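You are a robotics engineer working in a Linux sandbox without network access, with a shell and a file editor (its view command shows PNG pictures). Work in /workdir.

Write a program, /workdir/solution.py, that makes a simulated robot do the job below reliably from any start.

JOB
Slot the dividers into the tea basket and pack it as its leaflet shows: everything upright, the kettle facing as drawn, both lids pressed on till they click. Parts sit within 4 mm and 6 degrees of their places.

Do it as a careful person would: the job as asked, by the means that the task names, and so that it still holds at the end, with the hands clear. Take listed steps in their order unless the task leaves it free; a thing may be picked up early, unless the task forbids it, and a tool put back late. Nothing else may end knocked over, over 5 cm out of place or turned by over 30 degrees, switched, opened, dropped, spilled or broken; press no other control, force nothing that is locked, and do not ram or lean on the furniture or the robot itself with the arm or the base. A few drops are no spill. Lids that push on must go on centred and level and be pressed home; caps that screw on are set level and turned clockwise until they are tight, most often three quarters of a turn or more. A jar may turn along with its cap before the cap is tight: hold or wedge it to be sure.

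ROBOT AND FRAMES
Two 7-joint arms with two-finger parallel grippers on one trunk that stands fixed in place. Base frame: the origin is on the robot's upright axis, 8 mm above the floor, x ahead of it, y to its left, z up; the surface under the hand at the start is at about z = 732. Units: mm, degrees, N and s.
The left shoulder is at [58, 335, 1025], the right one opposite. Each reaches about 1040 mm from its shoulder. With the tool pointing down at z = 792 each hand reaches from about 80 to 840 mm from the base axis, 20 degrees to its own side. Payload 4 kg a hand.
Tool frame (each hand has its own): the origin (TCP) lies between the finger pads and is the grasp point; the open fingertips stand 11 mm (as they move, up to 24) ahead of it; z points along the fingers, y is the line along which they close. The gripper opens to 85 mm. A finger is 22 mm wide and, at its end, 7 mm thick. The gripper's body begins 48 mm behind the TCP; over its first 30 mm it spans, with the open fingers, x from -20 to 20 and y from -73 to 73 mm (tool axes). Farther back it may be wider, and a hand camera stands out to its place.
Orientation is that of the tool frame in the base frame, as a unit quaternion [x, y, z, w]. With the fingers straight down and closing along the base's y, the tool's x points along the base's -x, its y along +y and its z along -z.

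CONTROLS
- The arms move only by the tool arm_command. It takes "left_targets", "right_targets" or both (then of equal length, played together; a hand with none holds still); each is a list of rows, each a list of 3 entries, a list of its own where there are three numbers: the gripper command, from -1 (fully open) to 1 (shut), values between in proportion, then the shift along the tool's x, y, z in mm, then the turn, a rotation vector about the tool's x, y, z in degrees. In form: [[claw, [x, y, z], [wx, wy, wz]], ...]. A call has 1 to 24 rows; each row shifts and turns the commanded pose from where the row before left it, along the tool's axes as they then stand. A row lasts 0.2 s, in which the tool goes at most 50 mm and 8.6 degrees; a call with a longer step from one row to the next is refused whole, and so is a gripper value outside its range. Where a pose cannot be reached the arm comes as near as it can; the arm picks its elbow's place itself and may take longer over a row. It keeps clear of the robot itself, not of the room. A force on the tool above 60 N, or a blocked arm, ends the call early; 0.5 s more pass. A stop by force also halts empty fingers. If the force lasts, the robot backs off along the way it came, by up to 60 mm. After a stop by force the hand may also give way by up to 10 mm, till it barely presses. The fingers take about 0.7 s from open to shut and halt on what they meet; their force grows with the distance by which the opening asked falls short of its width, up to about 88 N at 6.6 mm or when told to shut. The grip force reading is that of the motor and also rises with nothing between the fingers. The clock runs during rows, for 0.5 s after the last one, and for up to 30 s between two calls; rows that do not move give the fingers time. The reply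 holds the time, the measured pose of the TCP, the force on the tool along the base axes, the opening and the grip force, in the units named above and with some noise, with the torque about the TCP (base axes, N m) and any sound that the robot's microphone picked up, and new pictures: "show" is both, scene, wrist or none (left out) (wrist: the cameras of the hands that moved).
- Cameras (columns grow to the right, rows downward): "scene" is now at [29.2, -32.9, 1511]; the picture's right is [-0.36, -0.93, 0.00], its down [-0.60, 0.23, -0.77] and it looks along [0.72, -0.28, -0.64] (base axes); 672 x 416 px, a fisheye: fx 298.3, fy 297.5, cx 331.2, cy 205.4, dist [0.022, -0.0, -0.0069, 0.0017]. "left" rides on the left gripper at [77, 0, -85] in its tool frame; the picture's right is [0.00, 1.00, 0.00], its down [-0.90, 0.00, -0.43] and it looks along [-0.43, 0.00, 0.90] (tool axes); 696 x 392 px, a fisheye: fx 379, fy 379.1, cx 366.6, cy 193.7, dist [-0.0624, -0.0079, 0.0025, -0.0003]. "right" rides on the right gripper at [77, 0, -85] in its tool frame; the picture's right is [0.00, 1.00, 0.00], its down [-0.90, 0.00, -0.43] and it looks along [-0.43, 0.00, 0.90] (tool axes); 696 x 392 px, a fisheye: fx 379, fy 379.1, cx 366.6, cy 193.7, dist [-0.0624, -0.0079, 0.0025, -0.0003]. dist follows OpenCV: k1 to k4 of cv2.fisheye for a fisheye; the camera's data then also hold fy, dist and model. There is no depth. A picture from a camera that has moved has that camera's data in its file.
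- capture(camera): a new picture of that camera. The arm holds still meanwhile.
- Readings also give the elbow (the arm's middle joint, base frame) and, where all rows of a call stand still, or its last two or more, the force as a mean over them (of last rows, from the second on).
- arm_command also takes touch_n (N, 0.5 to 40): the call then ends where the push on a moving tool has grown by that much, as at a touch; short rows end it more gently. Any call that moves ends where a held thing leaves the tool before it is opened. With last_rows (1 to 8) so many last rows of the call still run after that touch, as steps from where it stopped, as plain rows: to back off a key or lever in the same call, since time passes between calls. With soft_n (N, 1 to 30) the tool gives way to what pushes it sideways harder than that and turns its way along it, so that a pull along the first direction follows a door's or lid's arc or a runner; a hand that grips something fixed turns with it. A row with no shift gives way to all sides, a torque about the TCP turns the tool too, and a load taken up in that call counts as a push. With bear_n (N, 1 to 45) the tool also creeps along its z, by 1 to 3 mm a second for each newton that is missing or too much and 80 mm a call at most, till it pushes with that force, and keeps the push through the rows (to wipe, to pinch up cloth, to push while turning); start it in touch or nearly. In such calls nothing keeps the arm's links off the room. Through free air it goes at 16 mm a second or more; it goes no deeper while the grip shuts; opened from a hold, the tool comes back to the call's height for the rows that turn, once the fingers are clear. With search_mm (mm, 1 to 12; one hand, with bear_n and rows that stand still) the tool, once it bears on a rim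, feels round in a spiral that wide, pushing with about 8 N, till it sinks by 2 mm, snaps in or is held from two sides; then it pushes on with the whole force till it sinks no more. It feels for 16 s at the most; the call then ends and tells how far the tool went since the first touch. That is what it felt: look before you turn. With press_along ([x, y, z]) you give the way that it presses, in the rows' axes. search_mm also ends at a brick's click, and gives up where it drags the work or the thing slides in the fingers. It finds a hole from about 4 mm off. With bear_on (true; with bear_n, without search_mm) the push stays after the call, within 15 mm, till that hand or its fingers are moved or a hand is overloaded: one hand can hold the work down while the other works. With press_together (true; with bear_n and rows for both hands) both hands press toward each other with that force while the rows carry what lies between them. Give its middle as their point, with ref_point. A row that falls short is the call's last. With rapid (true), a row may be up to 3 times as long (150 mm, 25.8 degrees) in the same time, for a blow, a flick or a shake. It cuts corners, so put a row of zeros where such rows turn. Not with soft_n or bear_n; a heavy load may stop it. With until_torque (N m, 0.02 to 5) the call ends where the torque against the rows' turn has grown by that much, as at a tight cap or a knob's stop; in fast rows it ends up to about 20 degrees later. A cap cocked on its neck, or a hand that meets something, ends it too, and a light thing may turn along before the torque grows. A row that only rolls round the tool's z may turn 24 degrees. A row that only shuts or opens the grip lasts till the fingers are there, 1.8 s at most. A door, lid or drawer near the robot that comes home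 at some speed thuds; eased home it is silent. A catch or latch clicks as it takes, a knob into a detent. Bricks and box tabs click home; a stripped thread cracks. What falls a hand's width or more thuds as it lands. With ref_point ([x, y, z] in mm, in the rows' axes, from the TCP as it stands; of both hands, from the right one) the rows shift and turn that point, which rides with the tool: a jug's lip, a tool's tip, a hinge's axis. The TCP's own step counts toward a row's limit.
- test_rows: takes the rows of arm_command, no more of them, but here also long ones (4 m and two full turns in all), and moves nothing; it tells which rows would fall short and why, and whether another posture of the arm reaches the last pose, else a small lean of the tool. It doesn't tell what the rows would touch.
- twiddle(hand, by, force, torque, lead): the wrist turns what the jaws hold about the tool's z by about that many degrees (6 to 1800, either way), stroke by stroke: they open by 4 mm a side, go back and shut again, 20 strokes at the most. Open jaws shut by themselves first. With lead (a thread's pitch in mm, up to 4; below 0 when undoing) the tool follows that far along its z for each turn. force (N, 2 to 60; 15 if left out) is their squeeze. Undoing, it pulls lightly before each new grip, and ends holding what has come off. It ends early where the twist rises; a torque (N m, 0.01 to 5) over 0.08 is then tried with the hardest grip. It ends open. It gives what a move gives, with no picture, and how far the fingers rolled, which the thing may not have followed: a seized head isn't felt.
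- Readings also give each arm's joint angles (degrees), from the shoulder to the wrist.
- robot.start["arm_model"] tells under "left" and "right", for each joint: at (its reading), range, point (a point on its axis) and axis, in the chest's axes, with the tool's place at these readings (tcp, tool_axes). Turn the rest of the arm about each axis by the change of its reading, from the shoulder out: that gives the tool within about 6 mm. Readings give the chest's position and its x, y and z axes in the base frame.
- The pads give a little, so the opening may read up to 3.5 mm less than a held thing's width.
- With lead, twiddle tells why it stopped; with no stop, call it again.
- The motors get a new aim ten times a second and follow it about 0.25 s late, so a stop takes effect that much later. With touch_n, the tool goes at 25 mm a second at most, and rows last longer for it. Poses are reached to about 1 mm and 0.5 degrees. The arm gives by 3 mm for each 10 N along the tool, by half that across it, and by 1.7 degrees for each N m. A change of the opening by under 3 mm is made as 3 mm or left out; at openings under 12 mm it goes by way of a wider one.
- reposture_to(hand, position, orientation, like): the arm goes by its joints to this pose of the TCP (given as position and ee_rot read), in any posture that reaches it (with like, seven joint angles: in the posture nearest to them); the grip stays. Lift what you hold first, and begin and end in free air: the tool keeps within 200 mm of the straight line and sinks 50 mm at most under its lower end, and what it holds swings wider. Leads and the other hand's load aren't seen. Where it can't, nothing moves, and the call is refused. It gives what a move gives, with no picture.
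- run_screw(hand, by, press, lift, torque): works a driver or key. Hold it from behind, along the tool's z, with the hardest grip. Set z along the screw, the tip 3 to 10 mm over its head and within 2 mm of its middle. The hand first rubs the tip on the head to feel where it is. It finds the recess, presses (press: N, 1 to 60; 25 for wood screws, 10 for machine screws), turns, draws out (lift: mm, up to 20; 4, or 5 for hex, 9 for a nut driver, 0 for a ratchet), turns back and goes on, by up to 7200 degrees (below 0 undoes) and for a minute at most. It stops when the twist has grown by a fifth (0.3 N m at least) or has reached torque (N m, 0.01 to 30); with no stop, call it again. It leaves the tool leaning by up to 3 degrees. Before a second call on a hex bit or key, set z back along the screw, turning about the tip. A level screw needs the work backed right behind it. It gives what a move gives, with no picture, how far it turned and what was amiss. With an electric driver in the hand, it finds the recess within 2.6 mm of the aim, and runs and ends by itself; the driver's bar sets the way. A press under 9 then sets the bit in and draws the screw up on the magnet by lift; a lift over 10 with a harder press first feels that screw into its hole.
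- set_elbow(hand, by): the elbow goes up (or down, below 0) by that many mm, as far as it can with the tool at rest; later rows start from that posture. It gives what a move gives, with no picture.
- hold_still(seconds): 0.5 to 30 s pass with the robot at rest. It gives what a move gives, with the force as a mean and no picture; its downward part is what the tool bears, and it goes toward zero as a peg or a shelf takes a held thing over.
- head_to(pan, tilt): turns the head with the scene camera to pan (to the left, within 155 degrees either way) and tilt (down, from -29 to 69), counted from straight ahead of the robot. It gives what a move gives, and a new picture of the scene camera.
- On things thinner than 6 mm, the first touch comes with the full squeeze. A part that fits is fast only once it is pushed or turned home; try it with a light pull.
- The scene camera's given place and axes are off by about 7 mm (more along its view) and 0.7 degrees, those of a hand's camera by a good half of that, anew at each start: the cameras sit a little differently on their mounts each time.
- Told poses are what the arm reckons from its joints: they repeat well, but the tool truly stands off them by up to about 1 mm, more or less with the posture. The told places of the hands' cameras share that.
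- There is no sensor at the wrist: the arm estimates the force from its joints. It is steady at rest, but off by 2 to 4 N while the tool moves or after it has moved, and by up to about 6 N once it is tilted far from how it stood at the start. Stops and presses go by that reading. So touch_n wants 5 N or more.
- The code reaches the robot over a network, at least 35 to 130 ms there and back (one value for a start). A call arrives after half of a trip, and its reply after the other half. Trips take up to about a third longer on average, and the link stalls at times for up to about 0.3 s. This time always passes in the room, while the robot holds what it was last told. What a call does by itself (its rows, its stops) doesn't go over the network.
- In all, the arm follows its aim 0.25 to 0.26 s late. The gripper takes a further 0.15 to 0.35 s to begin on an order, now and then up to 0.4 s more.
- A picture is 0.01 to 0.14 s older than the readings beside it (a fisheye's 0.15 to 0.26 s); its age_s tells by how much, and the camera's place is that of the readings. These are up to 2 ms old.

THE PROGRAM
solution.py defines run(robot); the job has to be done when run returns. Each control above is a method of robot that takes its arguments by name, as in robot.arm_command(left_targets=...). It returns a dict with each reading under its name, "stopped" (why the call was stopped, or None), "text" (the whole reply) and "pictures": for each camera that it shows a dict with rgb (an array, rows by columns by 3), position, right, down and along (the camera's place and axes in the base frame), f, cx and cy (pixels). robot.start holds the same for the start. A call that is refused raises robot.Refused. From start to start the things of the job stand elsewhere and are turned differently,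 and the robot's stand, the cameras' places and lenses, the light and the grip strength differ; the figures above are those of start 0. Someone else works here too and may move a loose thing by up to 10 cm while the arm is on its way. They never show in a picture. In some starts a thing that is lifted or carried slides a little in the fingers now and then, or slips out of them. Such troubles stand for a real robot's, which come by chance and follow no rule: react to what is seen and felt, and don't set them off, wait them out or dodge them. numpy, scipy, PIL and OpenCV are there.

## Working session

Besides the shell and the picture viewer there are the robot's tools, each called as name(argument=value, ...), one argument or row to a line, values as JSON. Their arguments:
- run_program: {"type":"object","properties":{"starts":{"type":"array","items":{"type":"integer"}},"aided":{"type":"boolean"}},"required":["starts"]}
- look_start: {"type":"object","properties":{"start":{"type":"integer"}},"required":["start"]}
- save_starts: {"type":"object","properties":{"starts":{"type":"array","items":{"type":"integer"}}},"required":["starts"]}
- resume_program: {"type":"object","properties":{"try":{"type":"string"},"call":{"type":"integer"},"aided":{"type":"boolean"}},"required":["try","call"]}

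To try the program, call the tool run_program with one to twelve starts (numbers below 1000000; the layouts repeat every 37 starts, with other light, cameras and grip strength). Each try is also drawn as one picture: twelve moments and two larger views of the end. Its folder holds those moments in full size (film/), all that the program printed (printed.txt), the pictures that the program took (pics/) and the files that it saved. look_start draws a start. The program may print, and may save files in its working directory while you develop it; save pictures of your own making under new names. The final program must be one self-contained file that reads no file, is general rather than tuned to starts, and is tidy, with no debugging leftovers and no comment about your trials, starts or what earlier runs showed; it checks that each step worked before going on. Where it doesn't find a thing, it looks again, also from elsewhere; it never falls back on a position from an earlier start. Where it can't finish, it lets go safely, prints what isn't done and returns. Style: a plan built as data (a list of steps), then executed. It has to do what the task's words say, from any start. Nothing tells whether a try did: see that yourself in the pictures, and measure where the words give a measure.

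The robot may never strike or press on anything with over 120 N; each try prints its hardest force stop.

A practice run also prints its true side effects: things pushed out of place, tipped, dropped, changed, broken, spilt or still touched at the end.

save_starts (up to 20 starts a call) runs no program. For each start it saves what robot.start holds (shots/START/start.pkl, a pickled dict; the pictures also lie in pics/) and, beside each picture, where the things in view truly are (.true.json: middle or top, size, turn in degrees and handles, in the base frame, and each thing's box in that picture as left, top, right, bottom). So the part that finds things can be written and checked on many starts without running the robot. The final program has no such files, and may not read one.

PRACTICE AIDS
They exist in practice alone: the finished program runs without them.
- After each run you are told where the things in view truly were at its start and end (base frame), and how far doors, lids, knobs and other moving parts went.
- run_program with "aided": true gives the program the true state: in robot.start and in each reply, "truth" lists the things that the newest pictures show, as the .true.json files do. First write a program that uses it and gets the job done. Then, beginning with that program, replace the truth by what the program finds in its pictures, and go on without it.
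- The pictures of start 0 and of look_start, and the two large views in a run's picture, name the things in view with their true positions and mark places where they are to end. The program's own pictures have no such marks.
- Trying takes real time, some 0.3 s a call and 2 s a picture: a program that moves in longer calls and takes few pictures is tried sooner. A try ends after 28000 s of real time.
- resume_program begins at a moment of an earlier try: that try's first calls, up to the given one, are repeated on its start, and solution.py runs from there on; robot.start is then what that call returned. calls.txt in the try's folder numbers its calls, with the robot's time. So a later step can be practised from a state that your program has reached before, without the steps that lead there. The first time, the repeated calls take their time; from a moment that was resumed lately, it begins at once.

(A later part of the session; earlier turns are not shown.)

```bash
cd /workdir/dev; cat src/00_head.py src/10_geom.py src/20_shape.py src/25_parts.py
```

```text
"""Pack the tea basket as its leaflet shows.

The parts are found by fitting edge models to the hand cameras' pictures. Each part is then
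moved by a planned grasp; one that has fallen over is first stood up on the board. Lengths
are in mm, angles in degrees, and poses are 4x4 matrices in the base frame unless noted.
"""
import contextlib
import functools
import itertools
from collections import Counter, namedtuple
from dataclasses import dataclass, replace

import cv2
import numpy as np
from scipy.spatial import ConvexHull
from scipy.spatial.transform import Rotation


class Trouble(Exception):
    """A step went wrong in a way that another attempt may mend."""


class Impasse(Exception):
    """A step went wrong in a way that another attempt would make worse."""


# ---------------------------------------------------------------- poses

def shift(x=0.0, y=0.0, z=0.0):
    pose = np.eye(4)
    pose[:3, 3] = x, y, z
    return pose


def turn(x=0.0, y=0.0, z=0.0):
    """The pose that turns by this rotation vector."""
    pose = np.eye(4)
    pose[:3, :3] = cv2.Rodrigues(np.radians([x, y, z]))[0]
    return pose


def inv(pose):
    return np.linalg.inv(pose)


def apply(pose, points):
    return points @ pose[:3, :3].T + pose[:3, 3]


def swept(poses, points):
    """The points as they lie at each of the poses, all in one list."""
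    poses = np.asarray(poses)
    return (points @ poses[:, :3, :3].transpose(0, 2, 1) + poses[:, None, :3, 3]).reshape(-1, 3)


def unit(vectors):
    return vectors / (np.linalg.norm(vectors, axis=-1, keepdims=True) + 1e-12)


def rotation_vector(matrix):
    return Rotation.from_matrix(matrix[..., :3, :3]).as_rotvec(degrees=True)


def difference(a, b):
    """Distance and angle between two poses."""
    return np.linalg.norm(a[:3, 3] - b[:3, 3]), np.linalg.norm(rotation_vector(inv(a) @ b))


def heading(pose):
    return np.degrees(np.arctan2(pose[1, 0], pose[0, 0]))


def tilt(pose):
    return np.degrees(np.arccos(np.clip(pose[2, 2], -1, 1)))


def at_height(pose, z):
    return shift(z=z - pose[2, 3]) @ pose


def nudged(pose, twist, pivot):
    """The pose turned about the pivot by twist[3:] and shifted by twist[:3]."""
    return shift(*(pivot + twist[:3])) @ turn(*twist[3:]) @ shift(*-pivot) @ pose


def between(a, b, step=40.0):
    """Poses on the straight way from a (left out) to b."""
    distance, angle = difference(a, b)
    way, rotation = (b - a)[:3, 3], rotation_vector(inv(a) @ b)
    shares = np.linspace(0, 1, int(max(distance / step, angle / 4)) + 2)[1:]
    return [shift(*share * way) @ a @ turn(*share * rotation) for share in shares]


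# ---------------------------------------------------------------- shapes

Skin = namedtuple("Skin", "rings tint solid", defaults=[(0, 0, 0), True])
Body = namedtuple("Body", "shape pose")


def circle(radius, z, count=48):
    angle = np.linspace(0, 2 * np.pi, count, endpoint=False)
    return np.stack([radius * np.cos(angle), radius * np.sin(angle), np.full(count, z)], 1)


def rounded(half_x, half_y, radius, z, count=6):
    """A rectangle with round corners."""
    corners = []
    for quarter, (sx, sy) in enumerate([(1, 1), (-1, 1), (-1, -1), (1, -1)]):
        angle = (quarter + np.linspace(0, 1, count)) * np.pi / 2
        corners.append(np.stack([sx * (half_x - radius) + radius * np.cos(angle),
                                 sy * (half_y - radius) + radius * np.sin(angle), np.full(count, z)], 1))
    return np.vstack(corners)


def lathe(profile, count=48):
    return np.array([circle(radius, z, count) for radius, z in profile])


def lip(radius, z, bead):
    """A round rim."""
    return lathe([(radius + bead * np.sin(a), z - bead * np.cos(a)) for a in np.radians(np.arange(0, 361, 45))])


def squarish(profile):
    return np.array([rounded(half, half, radius, z) for half, radius, z in profile])


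def box(xs, ys, zs):
    (x0, x1), (y0, y1) = sorted(xs), sorted(ys)
    return np.array([[[x0, y0, z], [x1, y0, z], [x1, y1, z], [x0, y1, z]] for z in sorted(zs)], float)


def plate(polygon, thickness):
    """A slab in the x-z plane from an anticlockwise outline."""
    return np.array([[[x, y, z] for x, z in polygon] for y in (thickness / 2, -thickness / 2)], float)


def tube(path, radius, normal, count=16):
    """A round bar along a path that lies in the plane with this normal."""
    path = np.array(path, float)
    ways = unit(np.diff(path, axis=0))
    ways = unit(np.vstack([ways[:1], ways]) + np.vstack([ways, ways[-1:]]))
    x, y, _ = circle(radius, 0, count).T
    return np.array([p + np.outer(x, normal) + np.outer(y, np.cross(way, normal)) for p, way in zip(path, ways)])


def surface(points):
    """Points spread over the convex hull of these."""
    spread = []
    for corners in points[ConvexHull(points).simplices]:
        count = int(np.linalg.norm(corners - np.roll(corners, 1, 0), axis=1).max() / 7) + 1
        a, b = np.triu_indices(count + 1)
        spread.append(np.column_stack([a, b - a, count - b]) @ corners / count)
    points = np.vstack([points, *spread])
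    return points[np.unique(np.floor(points / 7), axis=0, return_index=True)[1]]


def planes_around(points):
    """Rows (normal, offset) of a convex solid that encloses the points."""
    normals = ConvexHull(points).equations[:, :3]
    normals = normals[np.unique(np.round(normals * 3.6) + 0.0, axis=0, return_index=True)[1]]
    normals = np.vstack([normals, np.eye(3), -np.eye(3)])
    return np.column_stack([normals, -(points @ normals.T).max(0)])


def convex_edges(skin, spacing):
    """Samples on a skin's convex edges: point, way, two face normals, length."""
    rings = skin.rings
    onward = np.roll(rings, -1, 1)
    faces = unit(np.cross(onward[1:] - rings[:-1], rings[1:] - onward[:-1]))
    ends = faces[[0, -1]]
    if skin.solid:
        ends[:] = (unit(np.cross(rings[[0, -1]], onward[[0, -1]]).sum(1)) * [[-1], [1]])[:, None]
    capped = np.concatenate([ends[:1], faces, ends[1:]])
    pairs = [(rings, rings[:-1]), (onward, rings[1:]),
             (capped[1:], np.roll(faces, 1, 1)), (capped[:-1], faces)]
    start, end, left, right = (np.vstack([a.reshape(-1, 3), b.reshape(-1, 3)]) for a, b in pairs)
    keep = np.sum(np.cross(left, right) * (end - start), 1) > 1e-6
    start, end, left, right = start[keep], end[keep], left[keep], right[keep]
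    length = np.linalg.norm(end - start, axis=1)
    count = np.ceil(length / spacing).astype(int)
    edge = np.repeat(np.arange(len(count)), count)
    share = (np.concatenate([np.arange(n) for n in count]) + 0.5) / count[edge]
    return np.column_stack([start[edge] + share[:, None] * (end - start)[edge], unit(end - start)[edge],
                            left[edge], right[edge], (length / count)[edge]])


class Shape:
    """Edges that show in pictures, and convex hulls that hide things and must not be hit.

    A skin is drawn over rings of points. A solid one is closed at both ends and has a hull;
    its tint is the way in RGB in which its colour differs from what is usually behind it.
    aside is the shape that shows instead when it is seen from the side.
    """

    def __init__(self, skins, solids=(), clear=False, spacing=3.0, aside=None):
        edges = [convex_edges(skin, spacing) for skin in skins]
        self.owners = np.repeat(np.arange(len(skins)), [len(e) for e in edges])
        self.points, self.ways, self.left, self.right, self.lengths = np.split(np.vstack(edges), [3, 6, 9, 12], 1)
        self.sharp = np.sum(self.left * self.right, 1) < 0.7
        self.tints = unit(np.array([skin.tint for skin in skins], np.float32))[self.owners]
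        self.skins, self.extras, self.clear, self.aside = skins, solids, clear, aside
        self.solids = dict([(i, skin.rings.reshape(-1, 3)) for i, skin in enumerate(skins) if skin.solid]
                           + [(i, rings.reshape(-1, 3)) for i, rings in enumerate(solids, len(skins))])
        self.hulls = {owner: planes_around(points) for owner, points in self.solids.items()}
        self.corners = np.vstack(list(self.solids.values()))
        self.middle = (self.corners.min(0) + self.corners.max(0)) / 2
        self.radius = np.linalg.norm(self.corners - self.middle, axis=1).max()

    def clouds(self):
        return {owner: surface(points) for owner, points in self.solids.items()}

    def cloud(self):
        return np.vstack(list(self.clouds.values()))

    def seen_from(self, eye):
        return self.aside if self.aside and unit(eye - self.middle)[2] < 0.55 else self

    def showing(self, eye):
        """The edge samples that show from a point in the shape's frame, and which are on an outline."""
        sight = eye - self.points
        left, right = np.sum(sight * self.left, 1) > 0, np.sum(sight * self.right, 1) > 0
        index = np.flatnonzero((left != right) | self.sharp & left)
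        if not self.clear:
            index = index[~self.hides(self.points[index], eye, -0.7, self.owners[index])]
        return index, (left != right)[index]

    def hides(self, points, eye, grow, owners=-1):
        hidden = np.zeros(len(points), bool)
        for owner, planes in self.hulls.items():
            at_point = points @ planes[:, :3].T + planes[:, 3] - grow
            at_eye = planes[:, :3] @ eye + planes[:, 3] - grow
            crossing = at_point / (at_point - at_eye + 1e-12)
            enter = np.where(at_point > 0, crossing, 0).max(1)
            leave = np.where(at_eye > 0, crossing, 1).min(1)
            hidden |= (enter < leave) & ~((at_point > 0) & (at_eye > 0)).any(1) & (owners != owner)
        return hidden

    def distance(self, points):
        """A lower bound of each point's distance from the hulls; below zero inside."""
        return np.min([(points @ planes[:, :3].T + planes[:, 3]).max(-1) for planes in self.hulls.values()], 0)


def middle(body):
    return apply(body.pose, body.shape.middle)


def heights(body):
    """The body's lowest and highest z."""
    z = apply(body.pose, body.shape.corners)[:, 2]
    return z.min(), z.max()


# ---------------------------------------------------------------- the gripper

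DOWN = turn(y=180)
CAMERA = shift(77, 0, -85) @ turn(y=-25.5)
LIGHT, DARK = (1, 1, 1), (-1, -1, -1)


def fingertip(gap):
    """How far the fingertips stand ahead of the TCP at this opening."""
    return np.sqrt(57.5 ** 2 - (gap / 2 - 5.7) ** 2) - 33


def facing(tool, point):
    """The tool's pose, turned about its camera just so far that the point is well in the picture."""
    camera = tool @ CAMERA
    sight = unit(apply(inv(camera), point))
    wanted = unit(np.r_[np.clip(sight[:2], (0.05, -0.45), (0.15, 0.45)), 1])
    return camera @ turn(*unit(np.cross(wanted, sight)) * np.degrees(np.arccos(wanted @ sight))) @ inv(CAMERA)


def finger_solids(gap):
    inner, tip = gap / 2, fingertip(gap)
    links = [(6, -80), (60 + gap / 7, -92), (60 + gap / 7, -66), (inner + 30, tip - 42),
             (inner + 12, tip - 37), (inner + 2, tip - 37)]
    finger = [box((-11, 11), (inner, inner + 7), (tip - 38, tip)),
              box((-7, 7), (inner + 7, inner + 12), (tip - 38, tip - 5)), apply(turn(z=90), plate(links, 36))]
    return [*finger, *(apply(turn(z=180), solid) for solid in finger), box((-24, 24), (-42, 42), (-105, -48))]


@functools.lru_cache(None)
def fingers(gap):
    """What of the gripper hides things from its own camera."""
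    return Shape([Skin(solid) for solid in finger_solids(gap)], spacing=50)


@functools.lru_cache(None)
def gripper(gap):
    body = [lathe([(40, -150), (40, -100), (30, -82)], 12), lathe([(48, -230), (48, -145)], 12)]
    cameras = [box((30, 78), (-48, 48), (-168, -138)), box((62, 98), (-22, 22), (-120, -81)),
               box((-54, -30), (-18, 18), (-130, -80))]
    return Shape([Skin(solid) for solid in finger_solids(gap) + body + cameras], spacing=50)


def pads(gap):
    inner, tip = gap / 2 - 0.1, fingertip(gap)
    return Shape([Skin(box((-10.9, 10.9), (side * (inner + a), side * (inner + b)), (tip - 37.9, tip - 4.2)), tint)
                  for side in (1, -1) for a, b, tint in ((0, 1.5, DARK), (1.5, 6.6, (0, 0, 0)))], spacing=2)


# ---------------------------------------------------------------- the things

# sink is how much deeper than the pose the fingertips go, unless they touch something.
Grasp = namedtuple("Grasp", "pose width cost sink", defaults=[0])

FLOOR = 4.0
STAND_FLOOR = 6.0
FIRM = 8
ROUND = 24


@dataclass(eq=False)
class Kind:
    name: str
    shape: Shape
    symmetry: int = 1           # turns about z that leave it alike
    squeeze: float = 0          # how far the pads are shut past its width
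    top_grasps: tuple = ()
    side_grasps: tuple = ()
    rests: tuple = ()           # how it can lie when it has fallen over
    hue: tuple = None           # logarithms of its red and its blue over its green
    hue_from: float = 0         # the height from which on it has that hue
    clarity: float = 0.65       # how well its outline usually matches a picture
    frail: bool = False         # whether a hard grip would crush it


def alike(kind):
    """The turns that leave a thing of this kind as it was."""
    return [turn(z=360 * i / kind.symmetry) for i in range(kind.symmetry)]


def grasps(points, width, yaws=(0,), pitches=(0, 15, 22, 30), cost=0, pitch_cost=0.2):
    """Grasps that lay the pads on these points, the first ones preferred, pitched either way from the thing's top."""
    pitches = dict.fromkeys(sign * pitch for pitch in pitches for sign in (1, -1))
    return [Grasp(shift(*point) @ turn(z=yaw) @ turn(y=180 + pitch) @ shift(z=10 - fingertip(width)), width,
                  cost + rank + abs(pitch) * pitch_cost)
            for rank, point in enumerate(points) for yaw in yaws for pitch in pitches]


def side_grasps(levels, width, yaws=(0,), offsets=(0,)):
    points = [(0, y, z) for z in levels for y in offsets]
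    return grasps(points, width, yaws, (45, 55, 35, 65, 90, 78, 102, 115, 130), pitch_cost=0)


def rim_grasps(radius, z, slope, width):
    """Pinches of an open vessel's wall, on its two sides."""
    return [Grasp(turn(z=side) @ shift(radius, 0, z) @ turn(y=-slope) @ hold.pose, width, hold.cost)
            for side in (0, 180) for hold in grasps([(0, 0, 0)], width, (90, -90))]


def divider(name, half, tint, hue, low_notches=(), high_notches=()):
    outline = [(-half, 3), (3 - half, 0)]
    for x in low_notches:
        outline += [(x - 1.8, 0), (x - 1.8, 22), (x + 1.8, 22), (x + 1.8, 0)]
    outline += [(half - 3, 0), (half, 3), (half, 43.8)]
    for x in high_notches:
        outline += [(x + 4, 43.8), (x + 1.8, 39), (x + 1.8, 22), (x - 1.8, 22), (x - 1.8, 39), (x - 4, 43.8)]
    outline += [(-half, 43.8)]
    holds = grasps([(x, 0, 32) for x in (56 - half, 40 - half, half - 56)], 3, pitches=(0, 15, 30, 45))
    by_edges = [hold._replace(pose=turn(x=-90) @ hold.pose, sink=10)
                for hold in grasps([(x, -21.9, 11) for x in (35, -35, half - 12, 12 - half)], 44, (0, 180), (0,))]
    by_an_end = grasps([(half - 9, 0, 24)], 3, (0, 180), (0, 30, 60, 120, 150, 180), 1, 0)
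    return Kind(name, Shape([Skin(plate(outline, 3.3), tint)]), 2, FIRM, holds, by_edges + by_an_end, [turn(x=90)],
                hue, hue_from=30, clarity=0.5)


def basket_shape():
    purple = (-0.2, -0.8, 1)
    wall = np.array([rounded(139.6, 96.4, 9.7, 0), rounded(142.6, 99.4, 12.7, 0),
                     rounded(143, 100.1, 12.7, 52.2), rounded(140, 97.1, 9.7, 52.2)])
    handle = tube([(143, -56.4, 48.4), (160.1, -43.8, 52.6), (163.5, -36.8, 52.6),
                   (163.5, 36.8, 52.6), (160.1, 43.8, 52.6), (143, 56.4, 48.4)], 2.9, (0, 0, 1))
    half = [box((140, 143), (-96, 96), (0, 52.5)), box((-139, 139), (97, 100), (0, 52.5)),
            handle[:2], handle[1:5], handle[4:]]
    return Shape([Skin(rings, purple, False) for rings in (wall, handle, apply(turn(z=180), handle))],
                 half + [apply(turn(z=180), solid) for solid in half], spacing=4)


def ribs_shape():
    """The slots that only the basket's end with the small cells has."""
    slots = [shift(68.5, 97), shift(68.5, -97) @ turn(z=180),
             shift(140, 32.7) @ turn(z=-90), shift(140, -32.7) @ turn(z=-90)]
    return Shape([Skin(apply(slot, box((2 * side, 4 * side), (-5, 0), (FLOOR, 42))))
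                  for slot in slots for side in (1, -1)])


def cup_shape():
    body = lathe([(16.6, 0), (24.6, 10), (27.5, 22), (27.3, 36), (25.8, 56), (26.6, 66.1)])
    return Shape([Skin(body, LIGHT), Skin(lip(26.6, 66.1, 1.6), LIGHT)])


def glass_shape():
    body = lathe([(20.8, 0), (28.2, 84)])
    skins = [Skin(lathe([(15, 1.6), (20.8, 1.6), (28.3, 81)]), solid=False), Skin(lip(26.8, 84, 1.2), DARK, False)]
    return Shape(skins, [body], clear=True, aside=Shape([Skin(body)]))


def kettle_shape():
    body = lathe([(49.7, 0), (51.9, 30), (51.2, 55), (47.5, 80), (42.3, 103), (36.8, 121)])
    path = [(-46.5, 107.8), (-68, 109.3), (-77.6, 107.3), (-84, 102.3), (-86, 95.3),
            (-86, 39.6), (-84, 32.6), (-77.6, 27.6), (-71, 25.6), (-57, 20.6)]
    handle = tube([(0, y, z) for y, z in path], 7.1, (1, 0, 0))
    spout = np.array([[(-0.2, 44, 88), (0.2, 44, 88), (0, 47, 88)], [(-16.2, 35, 119), (16.2, 35, 119), (0, 63.7, 119)]])
    return Shape([Skin(body), Skin(lip(36.8, 121, 1), LIGHT), Skin(handle, DARK, False), Skin(spout)],
                 [handle[:2], handle[1:5], handle[4:6], handle[5:9], handle[8:]], spacing=4)


def kettle_lid_shape():
    slate = (-1, -0.3, 0.3)
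    return Shape([Skin(lathe([(38.4, 7.2), (38.4, 11.1), (17, 17.3)]), slate), Skin(lathe([(32, 0), (32, 7.2)]), slate),
                  Skin(lathe([(8, 17.3), (9.9, 27), (9.9, 31.1), (8.9, 32.1)], 24))])


def shut(vessel, lid, seat):
    """A vessel with its lid pressed on at this seat. From above it is taken by the lid."""
    skins = [*vessel.shape.skins, *(skin._replace(rings=apply(seat, skin.rings)) for skin in lid.shape.skins)]
    holds = [hold._replace(pose=seat @ spin @ hold.pose)
             for hold in lid.top_grasps for spin in alike(lid)[:lid.symmetry // vessel.symmetry]]
    return replace(vessel, name="shut " + vessel.name, shape=Shape(skins, vessel.shape.extras), squeeze=lid.squeeze,
                   top_grasps=holds, hue=None)


BASKET = Kind("basket", basket_shape(), clarity=0.8)
RIBS = ribs_shape()
BOARD = Kind("board", Shape([Skin(box((-430, 430), (-160, 160), (-10, 0)), (1, -0.5, -0.5))], spacing=10))
TABLE = Kind("table", Shape([Skin(box((-2000, 2000), (-2000, 2000), (-100, -10)))], spacing=4000))
BASKET_FLOOR = Kind("basket floor", Shape([Skin(box((-140, 140), (-97, 97), (0, FLOOR)))], spacing=300))
SUPPORTS = (TABLE, BOARD, BASKET_FLOOR)
WALL = Kind("wall", Shape([Skin(plate([(0, -11), (1, -11), (1, -10), (0, -10)], 460), solid=False)],
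                          [box((0, 300), (-1500, 1500), (-100, 1500))], clear=True, spacing=10))
LEAFLET = Kind("leaflet", Shape([Skin(apply(turn(x=-27), box((-210, 210), (0, 3), (1, 297))), LIGHT)], spacing=10))
TRUNK = Kind("robot's trunk", Shape([Skin(box((-200, 120), (-270, 270), (0, 1090)))], spacing=2000))
STAND = Kind("divider stand", Shape([Skin(box((-40, 40), (-63, 63), (0, 18)))]))
WHITE = divider("white divider", 96.2, LIGHT, (-0.05, 0))
BLUE = divider("blue divider", 96.2, (-1, 0, 1), (-0.5, 0.35), high_notches=(32.7, -32.7))
YELLOW = divider("yellow divider", 70.2, (1, 1, -1), (0.1, -0.75), low_notches=(0,))
DIVIDERS = (WHITE, BLUE, YELLOW)
CUP = Kind("cup", cup_shape(), ROUND, 3.5, grasps([(0, 0, 58), (0, 0, 62)], 55), side_grasps((38, 46), 55),
           [turn(y=90)], (-0.1, 0.05))
GLASS = Kind("glass", glass_shape(), ROUND, 3.5, grasps([(0, 0, 72), (0, 0, 78)], 55),
             side_grasps((48, 58), 51) + grasps([(0, 0, 9)], 44, pitches=(95, 115), cost=4),
             [turn(y=85)], clarity=0.5)
TUB = Kind("sugar tub", Shape([Skin(squarish([(18, 6, 0), (22.2, 9.2, 1.5), (24.7, 11.4, 60.7)]), LIGHT)]), 4, 3.5,
           grasps([(0, 0, 57)], 49), side_grasps((34, 42), 47.5), [turn(y=87.7)], (-0.05, 0))
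PINK_LID = Kind("pink lid", Shape([Skin(squarish([(27.7, 12.6, 0), (27.8, 12.6, 12.4)]), (1, -0.3, 0))]), 4, 4,
                grasps([(0, 0, 12.5), (0, 0, 15), (0, 0, 17)], 56, pitches=(0, 15, 22, 30, 38, 45)), hue=(0.35, 0.2))
TISSUES = Kind("tissue pack", Shape([Skin(box((-25.6, 25.6), (-13.9, 13.9), (0, 79.5)))]), 2, 1.3,
               grasps([(0, 0, 66), (0, 0, 74)], 28) + grasps([(0, 0, 70)], 52, (90,), cost=2),
               side_grasps((44, 54), 52, (90,), (5, -5)) + side_grasps((44, 54), 28), [turn(x=90), turn(y=90)],
               (-0.8, 0.45), hue_from=62, frail=True)
KETTLE = Kind("kettle", kettle_shape(), 1, 12, rim_grasps(36, 111, 12, 5), clarity=0.55)
KETTLE_LID = Kind("kettle lid", kettle_lid_shape(), ROUND, 6, grasps([(0, 0, 29.5)], 19), hue=(-0.15, 0.15), clarity=0.34)
TUB_SEAT, KETTLE_SEAT = shift(z=52.4), shift(z=114)
SHUT_TUB, SHUT_KETTLE = shut(TUB, PINK_LID, TUB_SEAT), shut(KETTLE, KETTLE_LID, KETTLE_SEAT)


# ---------------------------------------------------------------- the plan

@dataclass(eq=False)
class Step:
    kind: Kind
    on: Kind
    place: np.ndarray
    makes: Kind = None          # for a lid: what it forms with its vessel once it has clicked


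# Places are in the frame of what carries them. The basket's x points to its end with the small cells.
PLAN = [
    Step(WHITE, BASKET, shift(-4.5, 0, FLOOR) @ turn(z=90)),
    Step(BLUE, BASKET, shift(68.5, 0, FLOOR) @ turn(z=90)),
    Step(YELLOW, BASKET, shift(68.5, 32.7, FLOOR)),
    Step(YELLOW, BASKET, shift(68.5, -32.7, FLOOR)),
    Step(CUP, BASKET, shift(32, 0, FLOOR)),
    Step(CUP, BASKET, shift(105, 0, FLOOR)),
    Step(TUB, BASKET, shift(32, -65.6, FLOOR)),
    Step(PINK_LID, TUB, TUB_SEAT, makes=SHUT_TUB),
    Step(SHUT_TUB, BASKET, shift(32, -65.6, FLOOR)),
    Step(TISSUES, BASKET, shift(105, -65.6, FLOOR)),
    Step(GLASS, BASKET, shift(32, 65.6, FLOOR)),
    Step(GLASS, BASKET, shift(105, 65.6, FLOOR)),
    Step(KETTLE, BASKET, shift(-73, 15, FLOOR)),
    Step(KETTLE_LID, KETTLE, KETTLE_SEAT, makes=SHUT_KETTLE),
    Step(SHUT_KETTLE, BASKET, shift(-73, 15, FLOOR)),
]
PACKED = list(dict.fromkeys(step.kind for step in PLAN))
```

```bash
cd /workdir/dev; cat src/30_vision.py src/40_arm.py src/42_room.py
```

```text
# ---------------------------------------------------------------- pictures

Edges = namedtuple("Edges", "points pixels slopes normals gains weights tints")


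class View:
    """A fisheye picture with its camera.

    mount is that camera's error, as far as it is known; screens are bodies that stood before it.
    """

    def __init__(self, picture, mount, screens=()):
        self.told = shift(*picture["position"])
        axes = np.column_stack([picture["right"], picture["down"], picture["along"]])
        self.told[:3, :3] = Rotation.from_matrix(axes).as_matrix()
        self.mount, self.screens = mount, list(screens)
        self.focal = np.array([picture["f"], picture["fy"]])
        self.centre = np.array([picture["cx"], picture["cy"]])
        self.lens = np.r_[picture["dist"][::-1], 1]
        self.rgb = cv2.GaussianBlur(picture["rgb"].astype(np.float32), (0, 0), 0.8)
        self.slopes = [cv2.Scharr(self.rgb, cv2.CV_32F, dx, 1 - dx) / 32 for dx in (1, 0)]
        self.grain = max(np.median(np.linalg.norm(self.slopes[0], axis=2)), 0.5)
        self.responses, self.known = {}, None

    @property
    def pose(self):
        return self.told @ self.mount

    def project(self, points):
        pose = self.pose
        local = (points - pose[:3, 3]) @ pose[:3, :3]
        radius = np.hypot(local[..., 0], local[..., 1]) + 1e-9
        angle = np.minimum(np.arctan2(radius, local[..., 2]), 1.5)
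        scale = angle * np.polyval(self.lens, angle ** 2) / radius
        return self.centre + self.focal * local[..., :2] * scale[..., None]

    def covers(self, pixels, border=3):
        size = np.array(self.rgb.shape[1::-1])
        inside = ((pixels > border) & (pixels < size - 1 - border)).all(-1)
        return inside & (np.linalg.norm((pixels - self.centre) / self.focal, axis=-1) < 0.93)

    def sees(self, points, others):
        """Which points lie in the picture with none of the others in front of them."""
        seen = self.covers(self.project(points))
        eye = self.pose[:3, 3]
        sights = unit(points - eye)
        for other in others:
            to_middle = middle(other) - eye
            off_line = to_middle @ to_middle - (sights @ to_middle) ** 2
            near = np.flatnonzero(seen & (off_line < (other.shape.radius + 3) ** 2))
            if len(near):
                back = inv(other.pose)
                seen[near] = ~other.shape.hides(apply(back, points[near]), apply(back, eye), 1.5)
        return seen

    def edges_of(self, body, others=(), most=1000):
        """The body's visible edge samples, with normals that point out of it."""
        pose = body.pose
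        eye = apply(inv(pose), self.pose[:3, 3])
        shape = body.shape.seen_from(eye)
        index, outline = shape.showing(eye)
        stride = len(index) // most + 1
        index, outline = index[::stride], outline[::stride]
        points = apply(pose, shape.points[index])
        seen = self.sees(points, others)
        index, outline, points = index[seen], outline[seen], points[seen]
        pixels, *moved = self.project(points + 0.1 * np.eye(4, 3, -1)[:, None])
        slopes = (np.stack(moved, 2) - pixels[..., None]) / 0.1
        way = (slopes @ (shape.ways[index] @ pose[:3, :3].T)[..., None])[..., 0]
        normals = unit(way[:, ::-1] * [1, -1])
        gains = (normals[:, None] @ slopes)[:, 0]
        outward = np.sign(np.sum(gains * ((shape.left[index] + shape.right[index]) @ pose[:3, :3].T), 1))[:, None]
        weights = stride * shape.lengths[index, 0] * np.linalg.norm(way, axis=1) / np.where(outline, 6, 12)
        return Edges(points, pixels, slopes, normals * outward, gains * outward, weights,
                     shape.tints[index] * outline[:, None])

    def contrast(self, dx, dy, nx, ny, tints):
        """The colour's slope along a normal, and how much that looks like the edge of a thing with this tint."""
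        change = nx * dx + ny * dy
        across = np.sqrt(dot(change, change)) + 1e-6
        aligned = (across ** 2 / (dot(dx, dx) + dot(dy, dy) + 1e-6)) ** 4
        tinted = np.clip(1 - 5 * dot(change, tints) / across, 0.3, 1)
        return across, np.clip((across - 1.5 * self.grain) / (across + 2.5 * self.grain), 0, 1) * aligned * tinted

    def peaks(self, edges, reach, count=5):
        """Offsets and strengths of the picture's edges across each sample."""
        steps = np.arange(-np.ceil(reach) - 1, np.ceil(reach) + 1.1, 0.75)
        line = edges.pixels[:, None] + steps[:, None] * edges.normals[:, None]
        across, strength = self.contrast(*(sample(slope, line) for slope in self.slopes),
                                         *edges.normals.T.astype(np.float32)[..., None, None], edges.tints[:, None])
        before, here, after = across[:, :-2], across[:, 1:-1], across[:, 2:]
        strength = strength[:, 1:-1] * ((here > before) & (here >= after) & self.covers(line[:, 1:-1], 2))
        offset = steps[1:-1] + 0.375 * np.clip((after - before) / (2 * here - before - after + 1e-6), -1, 1)
        best = np.argsort(-strength + 1e-3 * np.abs(offset), 1)[:, :count]
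        return np.take_along_axis(offset, best, 1), np.take_along_axis(strength, best, 1)

    def response(self, tint):
        """For 16 normals, half-size maps of clean edges nearby that suit the tint."""
        if tint not in self.responses:
            dx, dy = (slope[::2, ::2].copy() for slope in self.slopes)
            maps = [self.contrast(dx, dy, float(np.cos(a)), float(np.sin(a)), np.float32(tint))[1]
                    for a in np.arange(16) * np.pi / 8]
            maps = np.array([cv2.GaussianBlur(cv2.dilate(m, None), (0, 0), 0.7) for m in maps])
            crossing = np.maximum(np.roll(maps, 4, 0), np.roll(maps, -4, 0))
            self.responses[tint] = (100 * (maps - 0.4 * crossing)).astype(np.int8)
        return self.responses[tint]

    def blot_out(self, bodies):
        """Mark the half-size pixels that these bodies and the screens account for."""
        grid = 2 * np.indices(self.rgb[::2, ::2, 0].shape)[::-1].transpose(1, 2, 0)
        known = np.uint8(~self.covers(grid))
        for body in [*self.screens, *bodies]:
            for cloud in body.shape.clouds.values():
                outline = cv2.convexHull(np.int32(self.project(apply(body.pose, cloud)) / 2 + 0.5))
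                cv2.fillConvexPoly(known, outline, 1)
        self.known = cv2.dilate(known, None, iterations=2) > 0


def dot(a, b):
    return np.einsum("...i,...i", a, b)


def sample(image, pixels):
    return cv2.remap(image, pixels.astype(np.float32), None, cv2.INTER_LINEAR)


# ---------------------------------------------------------------- fitting

Clues = namedtuple("Clues", "jacobian offsets strengths weights scales")


def scan(body, views, reach):
    """Shift a body level by up to reach to where edges not yet accounted for match it best: score and pose."""
    steps = np.arange(-reach, reach + 1, 4, dtype=np.float32)
    shifts = np.stack(np.meshgrid(steps, steps)).reshape(2, -1)
    total, weight = np.zeros(shifts.shape[1]), 20
    for view in views:
        if not view.covers(view.project(middle(body)), -30):
            continue
        edges = view.edges_of(body, most=70)
        pixels = edges.pixels[..., None].astype(np.float32) + edges.slopes[..., :2].astype(np.float32) @ shifts
        rows, columns = view.known.shape
        x, y = (np.clip((pixels[:, i] / 2 + 0.5).astype(np.int32), 0, n - 1) for i, n in enumerate((columns, rows)))
        at = y * columns + x
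        way = np.int32(np.round(np.arctan2(*edges.normals.T[::-1]) * 8 / np.pi)) % 16
        found = np.empty(at.shape, np.int8)
        for tint in set(map(tuple, edges.tints)):
            these = (edges.tints == tint).all(1)
            found[these] = view.response(tint).take(at[these] + way[these, None] * rows * columns)
        total += edges.weights @ np.where(view.known.take(at), 0.15, found / 100)
        weight += edges.weights.sum()
    return total.max() / weight, shift(*shifts[:, total.argmax()]) @ body.pose


def gather(body, view, reach, others):
    """Edges near a body's outline, and how the outline moves with the body and with the camera."""
    edges = view.edges_of(body, others)
    points, gains = edges.points, edges.gains
    if len(points) < 3:
        return None
    scales = np.linalg.norm(gains, axis=1)
    offsets, strengths = view.peaks(edges, max(reach * np.median(scales), 3))
    axes, eye = view.pose[:3, :3], view.pose[:3, 3]
    jacobian = np.hstack([gains, np.radians(np.cross(points - middle(body), gains)),
                          -gains @ axes, -np.radians(np.cross(points - eye, gains)) @ axes])
    return Clues(jacobian, offsets, strengths, edges.weights, scales)


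def joined(clues):
    clues = [c for c in clues if c is not None]
    return Clues(*(np.concatenate(column) for column in zip(*clues))) if clues else None


def agreement(clues, changes, blur):
    """For each change of the unknowns: how well each sample meets an edge, and how far off that is."""
    width = np.hypot(blur * clues.scales, 0.8).astype(np.float32)
    misses = clues.offsets.astype(np.float32) - (changes @ clues.jacobian.T).astype(np.float32)[..., None]
    merits = clues.strengths.astype(np.float32) * np.exp(-0.5 * (misses / width[:, None]) ** 2)
    best = merits.argmax(2)[..., None]
    return np.take_along_axis(merits, best, 2)[..., 0], np.take_along_axis(misses, best, 2)[..., 0], width


def solve(clues, spread, reach, tries, known):
    """The change of the unknowns that lays the outlines on edges.

    spread is each unknown's likely size, and known the change that it has had already.
    """
    changes = np.random.default_rng(0).normal(size=(tries, len(spread))) * spread * 0.7
    changes[0] = 0
    for blur in np.geomspace(reach / 3, min(reach / 3, 0.15), 5):
        for _ in range(2):
            merits, misses, width = agreement(clues, changes, blur)
            pull = (merits * clues.weights / width ** 2)[:, None] * clues.jacobian.T
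            gram = pull @ clues.jacobian + np.diag(spread ** -2.0)
            push = pull @ misses[..., None] - ((changes + known) / spread ** 2)[..., None]
            changes = changes + np.linalg.solve(gram, push)[..., 0]
        merit = agreement(clues, changes, blur)[0] @ clues.weights - 0.5 * np.sum(((changes + known) / spread) ** 2, 1)
        changes = changes[np.argsort(-merit)[:max(len(changes) // 2, 1)]]
    return changes[0]


def match(body, views, others=()):
    """The share of the body's visible outline that lies on edges."""
    clues = joined(gather(body, view, 1.5, [*view.screens, *others]) for view in views)
    if clues is None:
        return 0.0
    return agreement(clues, np.zeros((1, 12)), 0.3)[0][0] @ clues.weights / (clues.weights.sum() + 3)


def exposure(body, views, others):
    """How much of the body's outline the pictures would show."""
    return sum(view.edges_of(body, [*view.screens, *others]).weights.sum() for view in views)


def colours(points, views, others):
    """What the three nearest views show at these points."""
    views = sorted(views, key=lambda view: np.linalg.norm(view.pose[:3, 3] - points[0]))
    seen = [(view, points[view.sees(points, [*view.screens, *others])]) for view in views]
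    found = [sample(view.rgb, view.project(at)[None])[0] for view, at in seen if len(at) > len(points) / 4]
    return np.vstack([np.empty((0, 3)), *found[:3]]) + 4


def hue(body, lowest, views, others):
    """Logarithms of the red and the blue over the green of a body, from a height on it upward."""
    points = body.shape.cloud[body.shape.cloud[:, 2] >= lowest]
    rgb = colours(apply(body.pose, 0.8 * points + 0.2 * points.mean(0)), views, others)
    return np.median(np.log(rgb[:, ::2] / rgb[:, 1:2]), 0) if len(rgb) else np.full(2, np.inf)


def fit(body, views, spread, others=(), axes=np.eye(4), reaches=(8, 3, 1.5)):
    """Fit a body to pictures; returns its match and pose.

    spread holds the likely shifts and turns along and about the axes.
    """
    free = np.flatnonzero(spread)
    basis = np.kron(np.eye(2), axes[:3, :3])[:, free]
    spread, known, tries = np.array(spread, float)[free], np.zeros(len(free)), 24
    for reach in reaches:
        clues = joined(gather(body, view, reach, [*view.screens, *others]) for view in views)
        if clues is None:
            break
        clues = clues._replace(jacobian=clues.jacobian[:, :6] @ basis)
        change = solve(clues, spread, reach, tries if reach > 2 else 1, known)
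        known, tries = known + change, max(tries // 4, 1)
        body = Body(body.shape, nudged(body.pose, basis @ change, middle(body)))
    return match(body, views, others), body.pose


def calibrate(mount, body, views, others):
    """Correct a hand camera's mount, which the views share, by a body that they show and by the pads.

    Returns the body's pose.
    """
    spread, known = np.array([12, 12, 8, 1e-3, 1e-3, 2, 4, 4, 4, 0.5, 0.5, 0.5]), np.zeros(12)
    only_camera = np.repeat([0, 1], 6)
    for reach, tries, shown in ((12, 48, ()), (4, 6, ()), (14, 32, views), (6, 8, views), (3, 1, views), (1.5, 1, views)):
        own = joined(gather(Body(pads(view.gap), view.screens[0].pose), view, reach, ()) for view in views)
        clues = joined([own._replace(jacobian=own.jacobian * only_camera),
                        *(gather(body, view, reach, [*view.screens, *others]) for view in shown)])
        change = solve(clues, spread, reach, tries, known)
        known += change
        body = Body(body.shape, nudged(body.pose, change[:6], middle(body)))
        mount[:] = mount @ shift(*change[6:9]) @ turn(*change[9:])
    return body.pose


# ---------------------------------------------------------------- kinematics

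class Arm:
    """One arm's kinematics, for batches of postures."""

    def __init__(self, model, chest):
        self.zero = np.array(model["at"])
        self.limits = np.array(model["range"])
        self.axes = unit(np.array(model["axis"]) @ chest[:3, :3].T)
        self.points = apply(chest, np.array(model["point"]))
        tool = shift(*model["tcp"])
        tool[:3, :3] = Rotation.from_matrix(np.transpose(model["tool_axes"])).as_matrix()
        self.tool = chest @ tool
        self.cross = np.array([np.cross(np.eye(3), axis) for axis in self.axes])
        tool, points, axes = (a[0] for a in self.forward(np.zeros((1, 7))))
        self.signs = np.sign(axes[np.arange(7), [2, 1, 2, 1, 2, 1, 2]])
        self.upright = tool[:3, :3]
        self.shoulder = points[1]
        self.upper, self.fore, self.hand = np.diff([*points[1::2, 2], tool[2, 3]])

    def forward(self, angles):
        """The tool's pose, and a point and the direction of each joint's axis."""
        change = np.radians(angles - self.zero)[..., None, None]
        turns = np.eye(3) + np.sin(change) * self.cross + (1 - np.cos(change)) * (self.cross @ self.cross)
        pose = np.tile(np.eye(4), (len(angles), 1, 1))
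        points, axes = np.empty((2, len(angles), 7, 3))
        for j, (point, axis) in enumerate(zip(self.points, self.axes)):
            points[:, j] = pose[:, :3, :3] @ point + pose[:, :3, 3]
            axes[:, j] = pose[:, :3, :3] @ axis
            pose[:, :3, :3] = pose[:, :3, :3] @ turns[:, j]
            pose[:, :3, 3] = points[:, j] - pose[:, :3, :3] @ point
        return pose @ self.tool, points, axes

    def approach(self, angles, goal, rounds=2):
        """Postures that reach the goal by the least joint motion, and their misses."""
        for _ in range(rounds):
            tool, points, axes = self.forward(angles)
            error = np.hstack([(goal[:3, 3] - tool[:, :3, 3]) / 500,
                               np.radians(rotation_vector(goal @ inv(tool)))])
            jacobian = np.concatenate([np.cross(axes, tool[:, None, :3, 3] - points) / 500, axes], 2)
            gram = jacobian.transpose(0, 2, 1) @ jacobian + 1e-4 * np.eye(6)
            step = (jacobian @ np.linalg.solve(gram, error[..., None]))[..., 0]
            angles = angles + np.degrees(np.clip(step, -0.5, 0.5))
        return angles, 500 * np.linalg.norm(error, axis=1)

    def postures(self, goal, swivels=(0, -12, 12, -25, 25, -40, 40, -56, 56, -72, 72, -88, 88)):
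        """Postures for a pose, with the elbow swung by these angles from its highest place."""
        reach = goal[:3, 3] - self.hand * goal[:3, 2] - self.shoulder
        length = np.linalg.norm(reach)
        if not abs(self.upper - self.fore) < length < self.upper + self.fore:
            return np.empty((0, 7))
        along = reach / length
        side = unit(np.cross([0, 0, 1], along))
        swivel = np.radians(swivels)[:, None]
        out = np.cos(swivel) * np.cross(along, side) + np.sin(swivel) * side
        ahead = (self.upper ** 2 - self.fore ** 2 + length ** 2) / (2 * length)
        upper = unit(ahead * along + np.sqrt(self.upper ** 2 - ahead ** 2) * out)
        fore = unit(reach - self.upper * upper)
        hinge = np.cross(out, along)
        shoulder = euler(np.stack([np.cross(hinge, upper), hinge, upper], 2))
        backward = np.abs(shoulder[:, 2]) > 100
        shoulder[backward] = (shoulder[backward] * [1, -1, 1] + [0, 180, 0]) % 360 - 180
        elbow = np.degrees(np.arccos(np.sum(upper * fore, 1)))[:, None]
        wrist = euler(np.stack([np.cross(hinge, fore), hinge, fore], 1) @ goal[:3, :3] @ self.upright.T)
        angles, miss = self.approach(np.hstack([shoulder, elbow, wrist]) * self.signs, goal, 4)
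        return angles[miss < 2]

    def track(self, stops):
        """Postures on the straight way through the stops, with the tool at most half a row apart."""
        share = np.linspace(0, 1, 30)[:, None]
        dense = np.vstack([a + share * (b - a) for a, b in zip(stops, stops[1:])])
        tools = self.forward(dense)[0]
        steps = inv(tools[:-1]) @ tools[1:]
        rows = np.maximum(np.linalg.norm(steps[:, :3, 3], axis=1) / 42, np.linalg.norm(rotation_vector(steps), axis=1) / 7.5)
        rows = np.r_[0, np.cumsum(rows + 1e-9)]
        even = np.linspace(0, rows[-1], 2 * int(rows[-1]) + 3)
        return np.column_stack([np.interp(even, rows, joint) for joint in dense.T])

    def skeleton(self, angles):
        """Points along the arm from the elbow to the gripper."""
        tool, points, _ = self.forward(angles)
        elbow, wrist, tip = points[:, 3], points[:, 5], tool[:, :3, 3]
        return np.stack([elbow, (elbow + wrist) / 2, wrist, (2 * wrist + tip) / 3, (wrist + 2 * tip) / 3], 1)

    def slack(self, angles):
        """Degrees that remain before a joint enters its margin, or the elbow or the wrist comes too near straight."""
        margin = np.array([15, 10, 20, 4, 45, 4, 14])
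        room = np.minimum(angles - self.limits[:, 0], self.limits[:, 1] - angles) - margin
        return np.minimum(room.min(-1), angles[..., [3, 5]].min(-1) - 16)


def euler(matrices):
    """Z-Y-Z angles, the middle one positive."""
    m = matrices
    return np.degrees(np.stack([np.arctan2(m[:, 1, 2], m[:, 0, 2]), np.arccos(np.clip(m[:, 2, 2], -1, 1)),
                                np.arctan2(m[:, 2, 1], -m[:, 2, 0])], 1))


# ---------------------------------------------------------------- the room

FAR = 25.0
CLOSEST_WALL = shift(y=-510, z=750) @ turn(z=-90)


class Part:
    """A thing in the room, found at origin. It rides with its carrier, if it has one."""

    def __init__(self, kind, pose, carrier=None):
        self.kind, self.shape, self.origin = kind, kind.shape, pose
        self.set(pose, carrier)

    def set(self, pose, carrier=None):
        self.carrier = carrier
        self.local = pose if carrier is None else inv(carrier.pose) @ pose

    @contextlib.contextmanager
    def supposed_at(self, pose):
        carrier, local = self.carrier, self.local
        self.set(pose)
        yield
        self.carrier, self.local = carrier, local

    @property
    def pose(self):
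        return self.local if self.carrier is None else self.carrier.pose @ self.local

    @property
    def fallen(self):
        return tilt(self.pose) > 35


class Room:
    """What is known to be where, and how many parts of each kind there should be."""

    def __init__(self):
        self.parts, self.hands = [Part(TRUNK, np.eye(4)), Part(WALL, CLOSEST_WALL)], []
        self.expected = Counter(step.kind for step in PLAN) - Counter(step.makes for step in PLAN)

    def add(self, kind, pose, carrier=None):
        self.parts.append(Part(kind, pose, carrier))
        return self.parts[-1]

    def of(self, *kinds):
        return [part for part in self.parts if part.kind in kinds]

    def one(self, kind):
        if not self.of(kind):
            raise Trouble(f"the {kind.name} is not to be seen")
        return self.of(kind)[0]

    def missing(self):
        return [kind for kind in PACKED if len(self.of(kind)) < self.expected[kind]]

    def join(self, step):
        """From now on treat this step's lid and its vessel as one part."""
        vessel = self.one(step.on)
        self.parts = [part for part in self.parts if part.kind not in (step.kind, step.on)]
        self.expected.update({step.kind: -1, step.on: -1, step.makes: 1})
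        return self.add(step.makes, vessel.pose, vessel.carrier)

    def screening(self, *left_out):
        """The things at rest that may hide others."""
        left_out = [*left_out, *self.of(*SUPPORTS, WALL, TRUNK)]
        return [part for part in self.parts if part not in left_out and part.carrier not in self.hands]

    def skyline(self, start, end):
        """The top of the loose things that stand, or may have been moved, under the way between two points."""
        way = np.linspace(start[:2], end[:2], 20)
        loose = [part for part in self.screening() if part.kind in (BASKET, *PACKED) and part.carrier is None]
        return max((heights(part)[1] for part in loose
                    if np.linalg.norm(way - middle(part)[:2], axis=1).min() < part.shape.radius + 150), default=0)

    def ground(self, point):
        """The height of the surface under a point."""
        below = [part for part in self.of(*SUPPORTS)
                 if (np.abs(apply(inv(part.pose), point)[:2]) < part.shape.corners.max(0)[:2]).all()]
        return max(heights(part)[1] for part in below)

    def gaps(self, points, left_out=()):
        """The distance of a set of points from each thing, up to FAR."""
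        gaps, low, high = np.full(len(self.parts), FAR), points.min(0), points.max(0)
        for i, part in enumerate(self.parts):
            corners = apply(part.pose, part.shape.corners)
            start, end = corners.min(0) - FAR, corners.max(0) + FAR
            if part not in left_out and (start < high).all() and (end > low).all():
                near = points[points[:, 2] < end[2]]
                near = near[((near > start) & (near < end)).all(1)]
                gaps[i] = part.shape.distance(apply(inv(part.pose), near)).min(initial=FAR)
        return gaps

    def arm_room(self, hand, angles):
        """How far each posture keeps the arm off the wall, the leaflet, the trunk and the other, parked arm."""
        points = hand.arm.skeleton(angles)
        room = np.linalg.norm(points[:, :, None] - hand.other.at_rest, axis=3).min((1, 2)) - 170
        for part in self.of(WALL, LEAFLET, TRUNK):
            gaps = part.shape.distance(apply(inv(part.pose), points[:, :4]))
            room = np.minimum(room, (gaps - [90, 60, 68, 50]).min(1))
        return room
```

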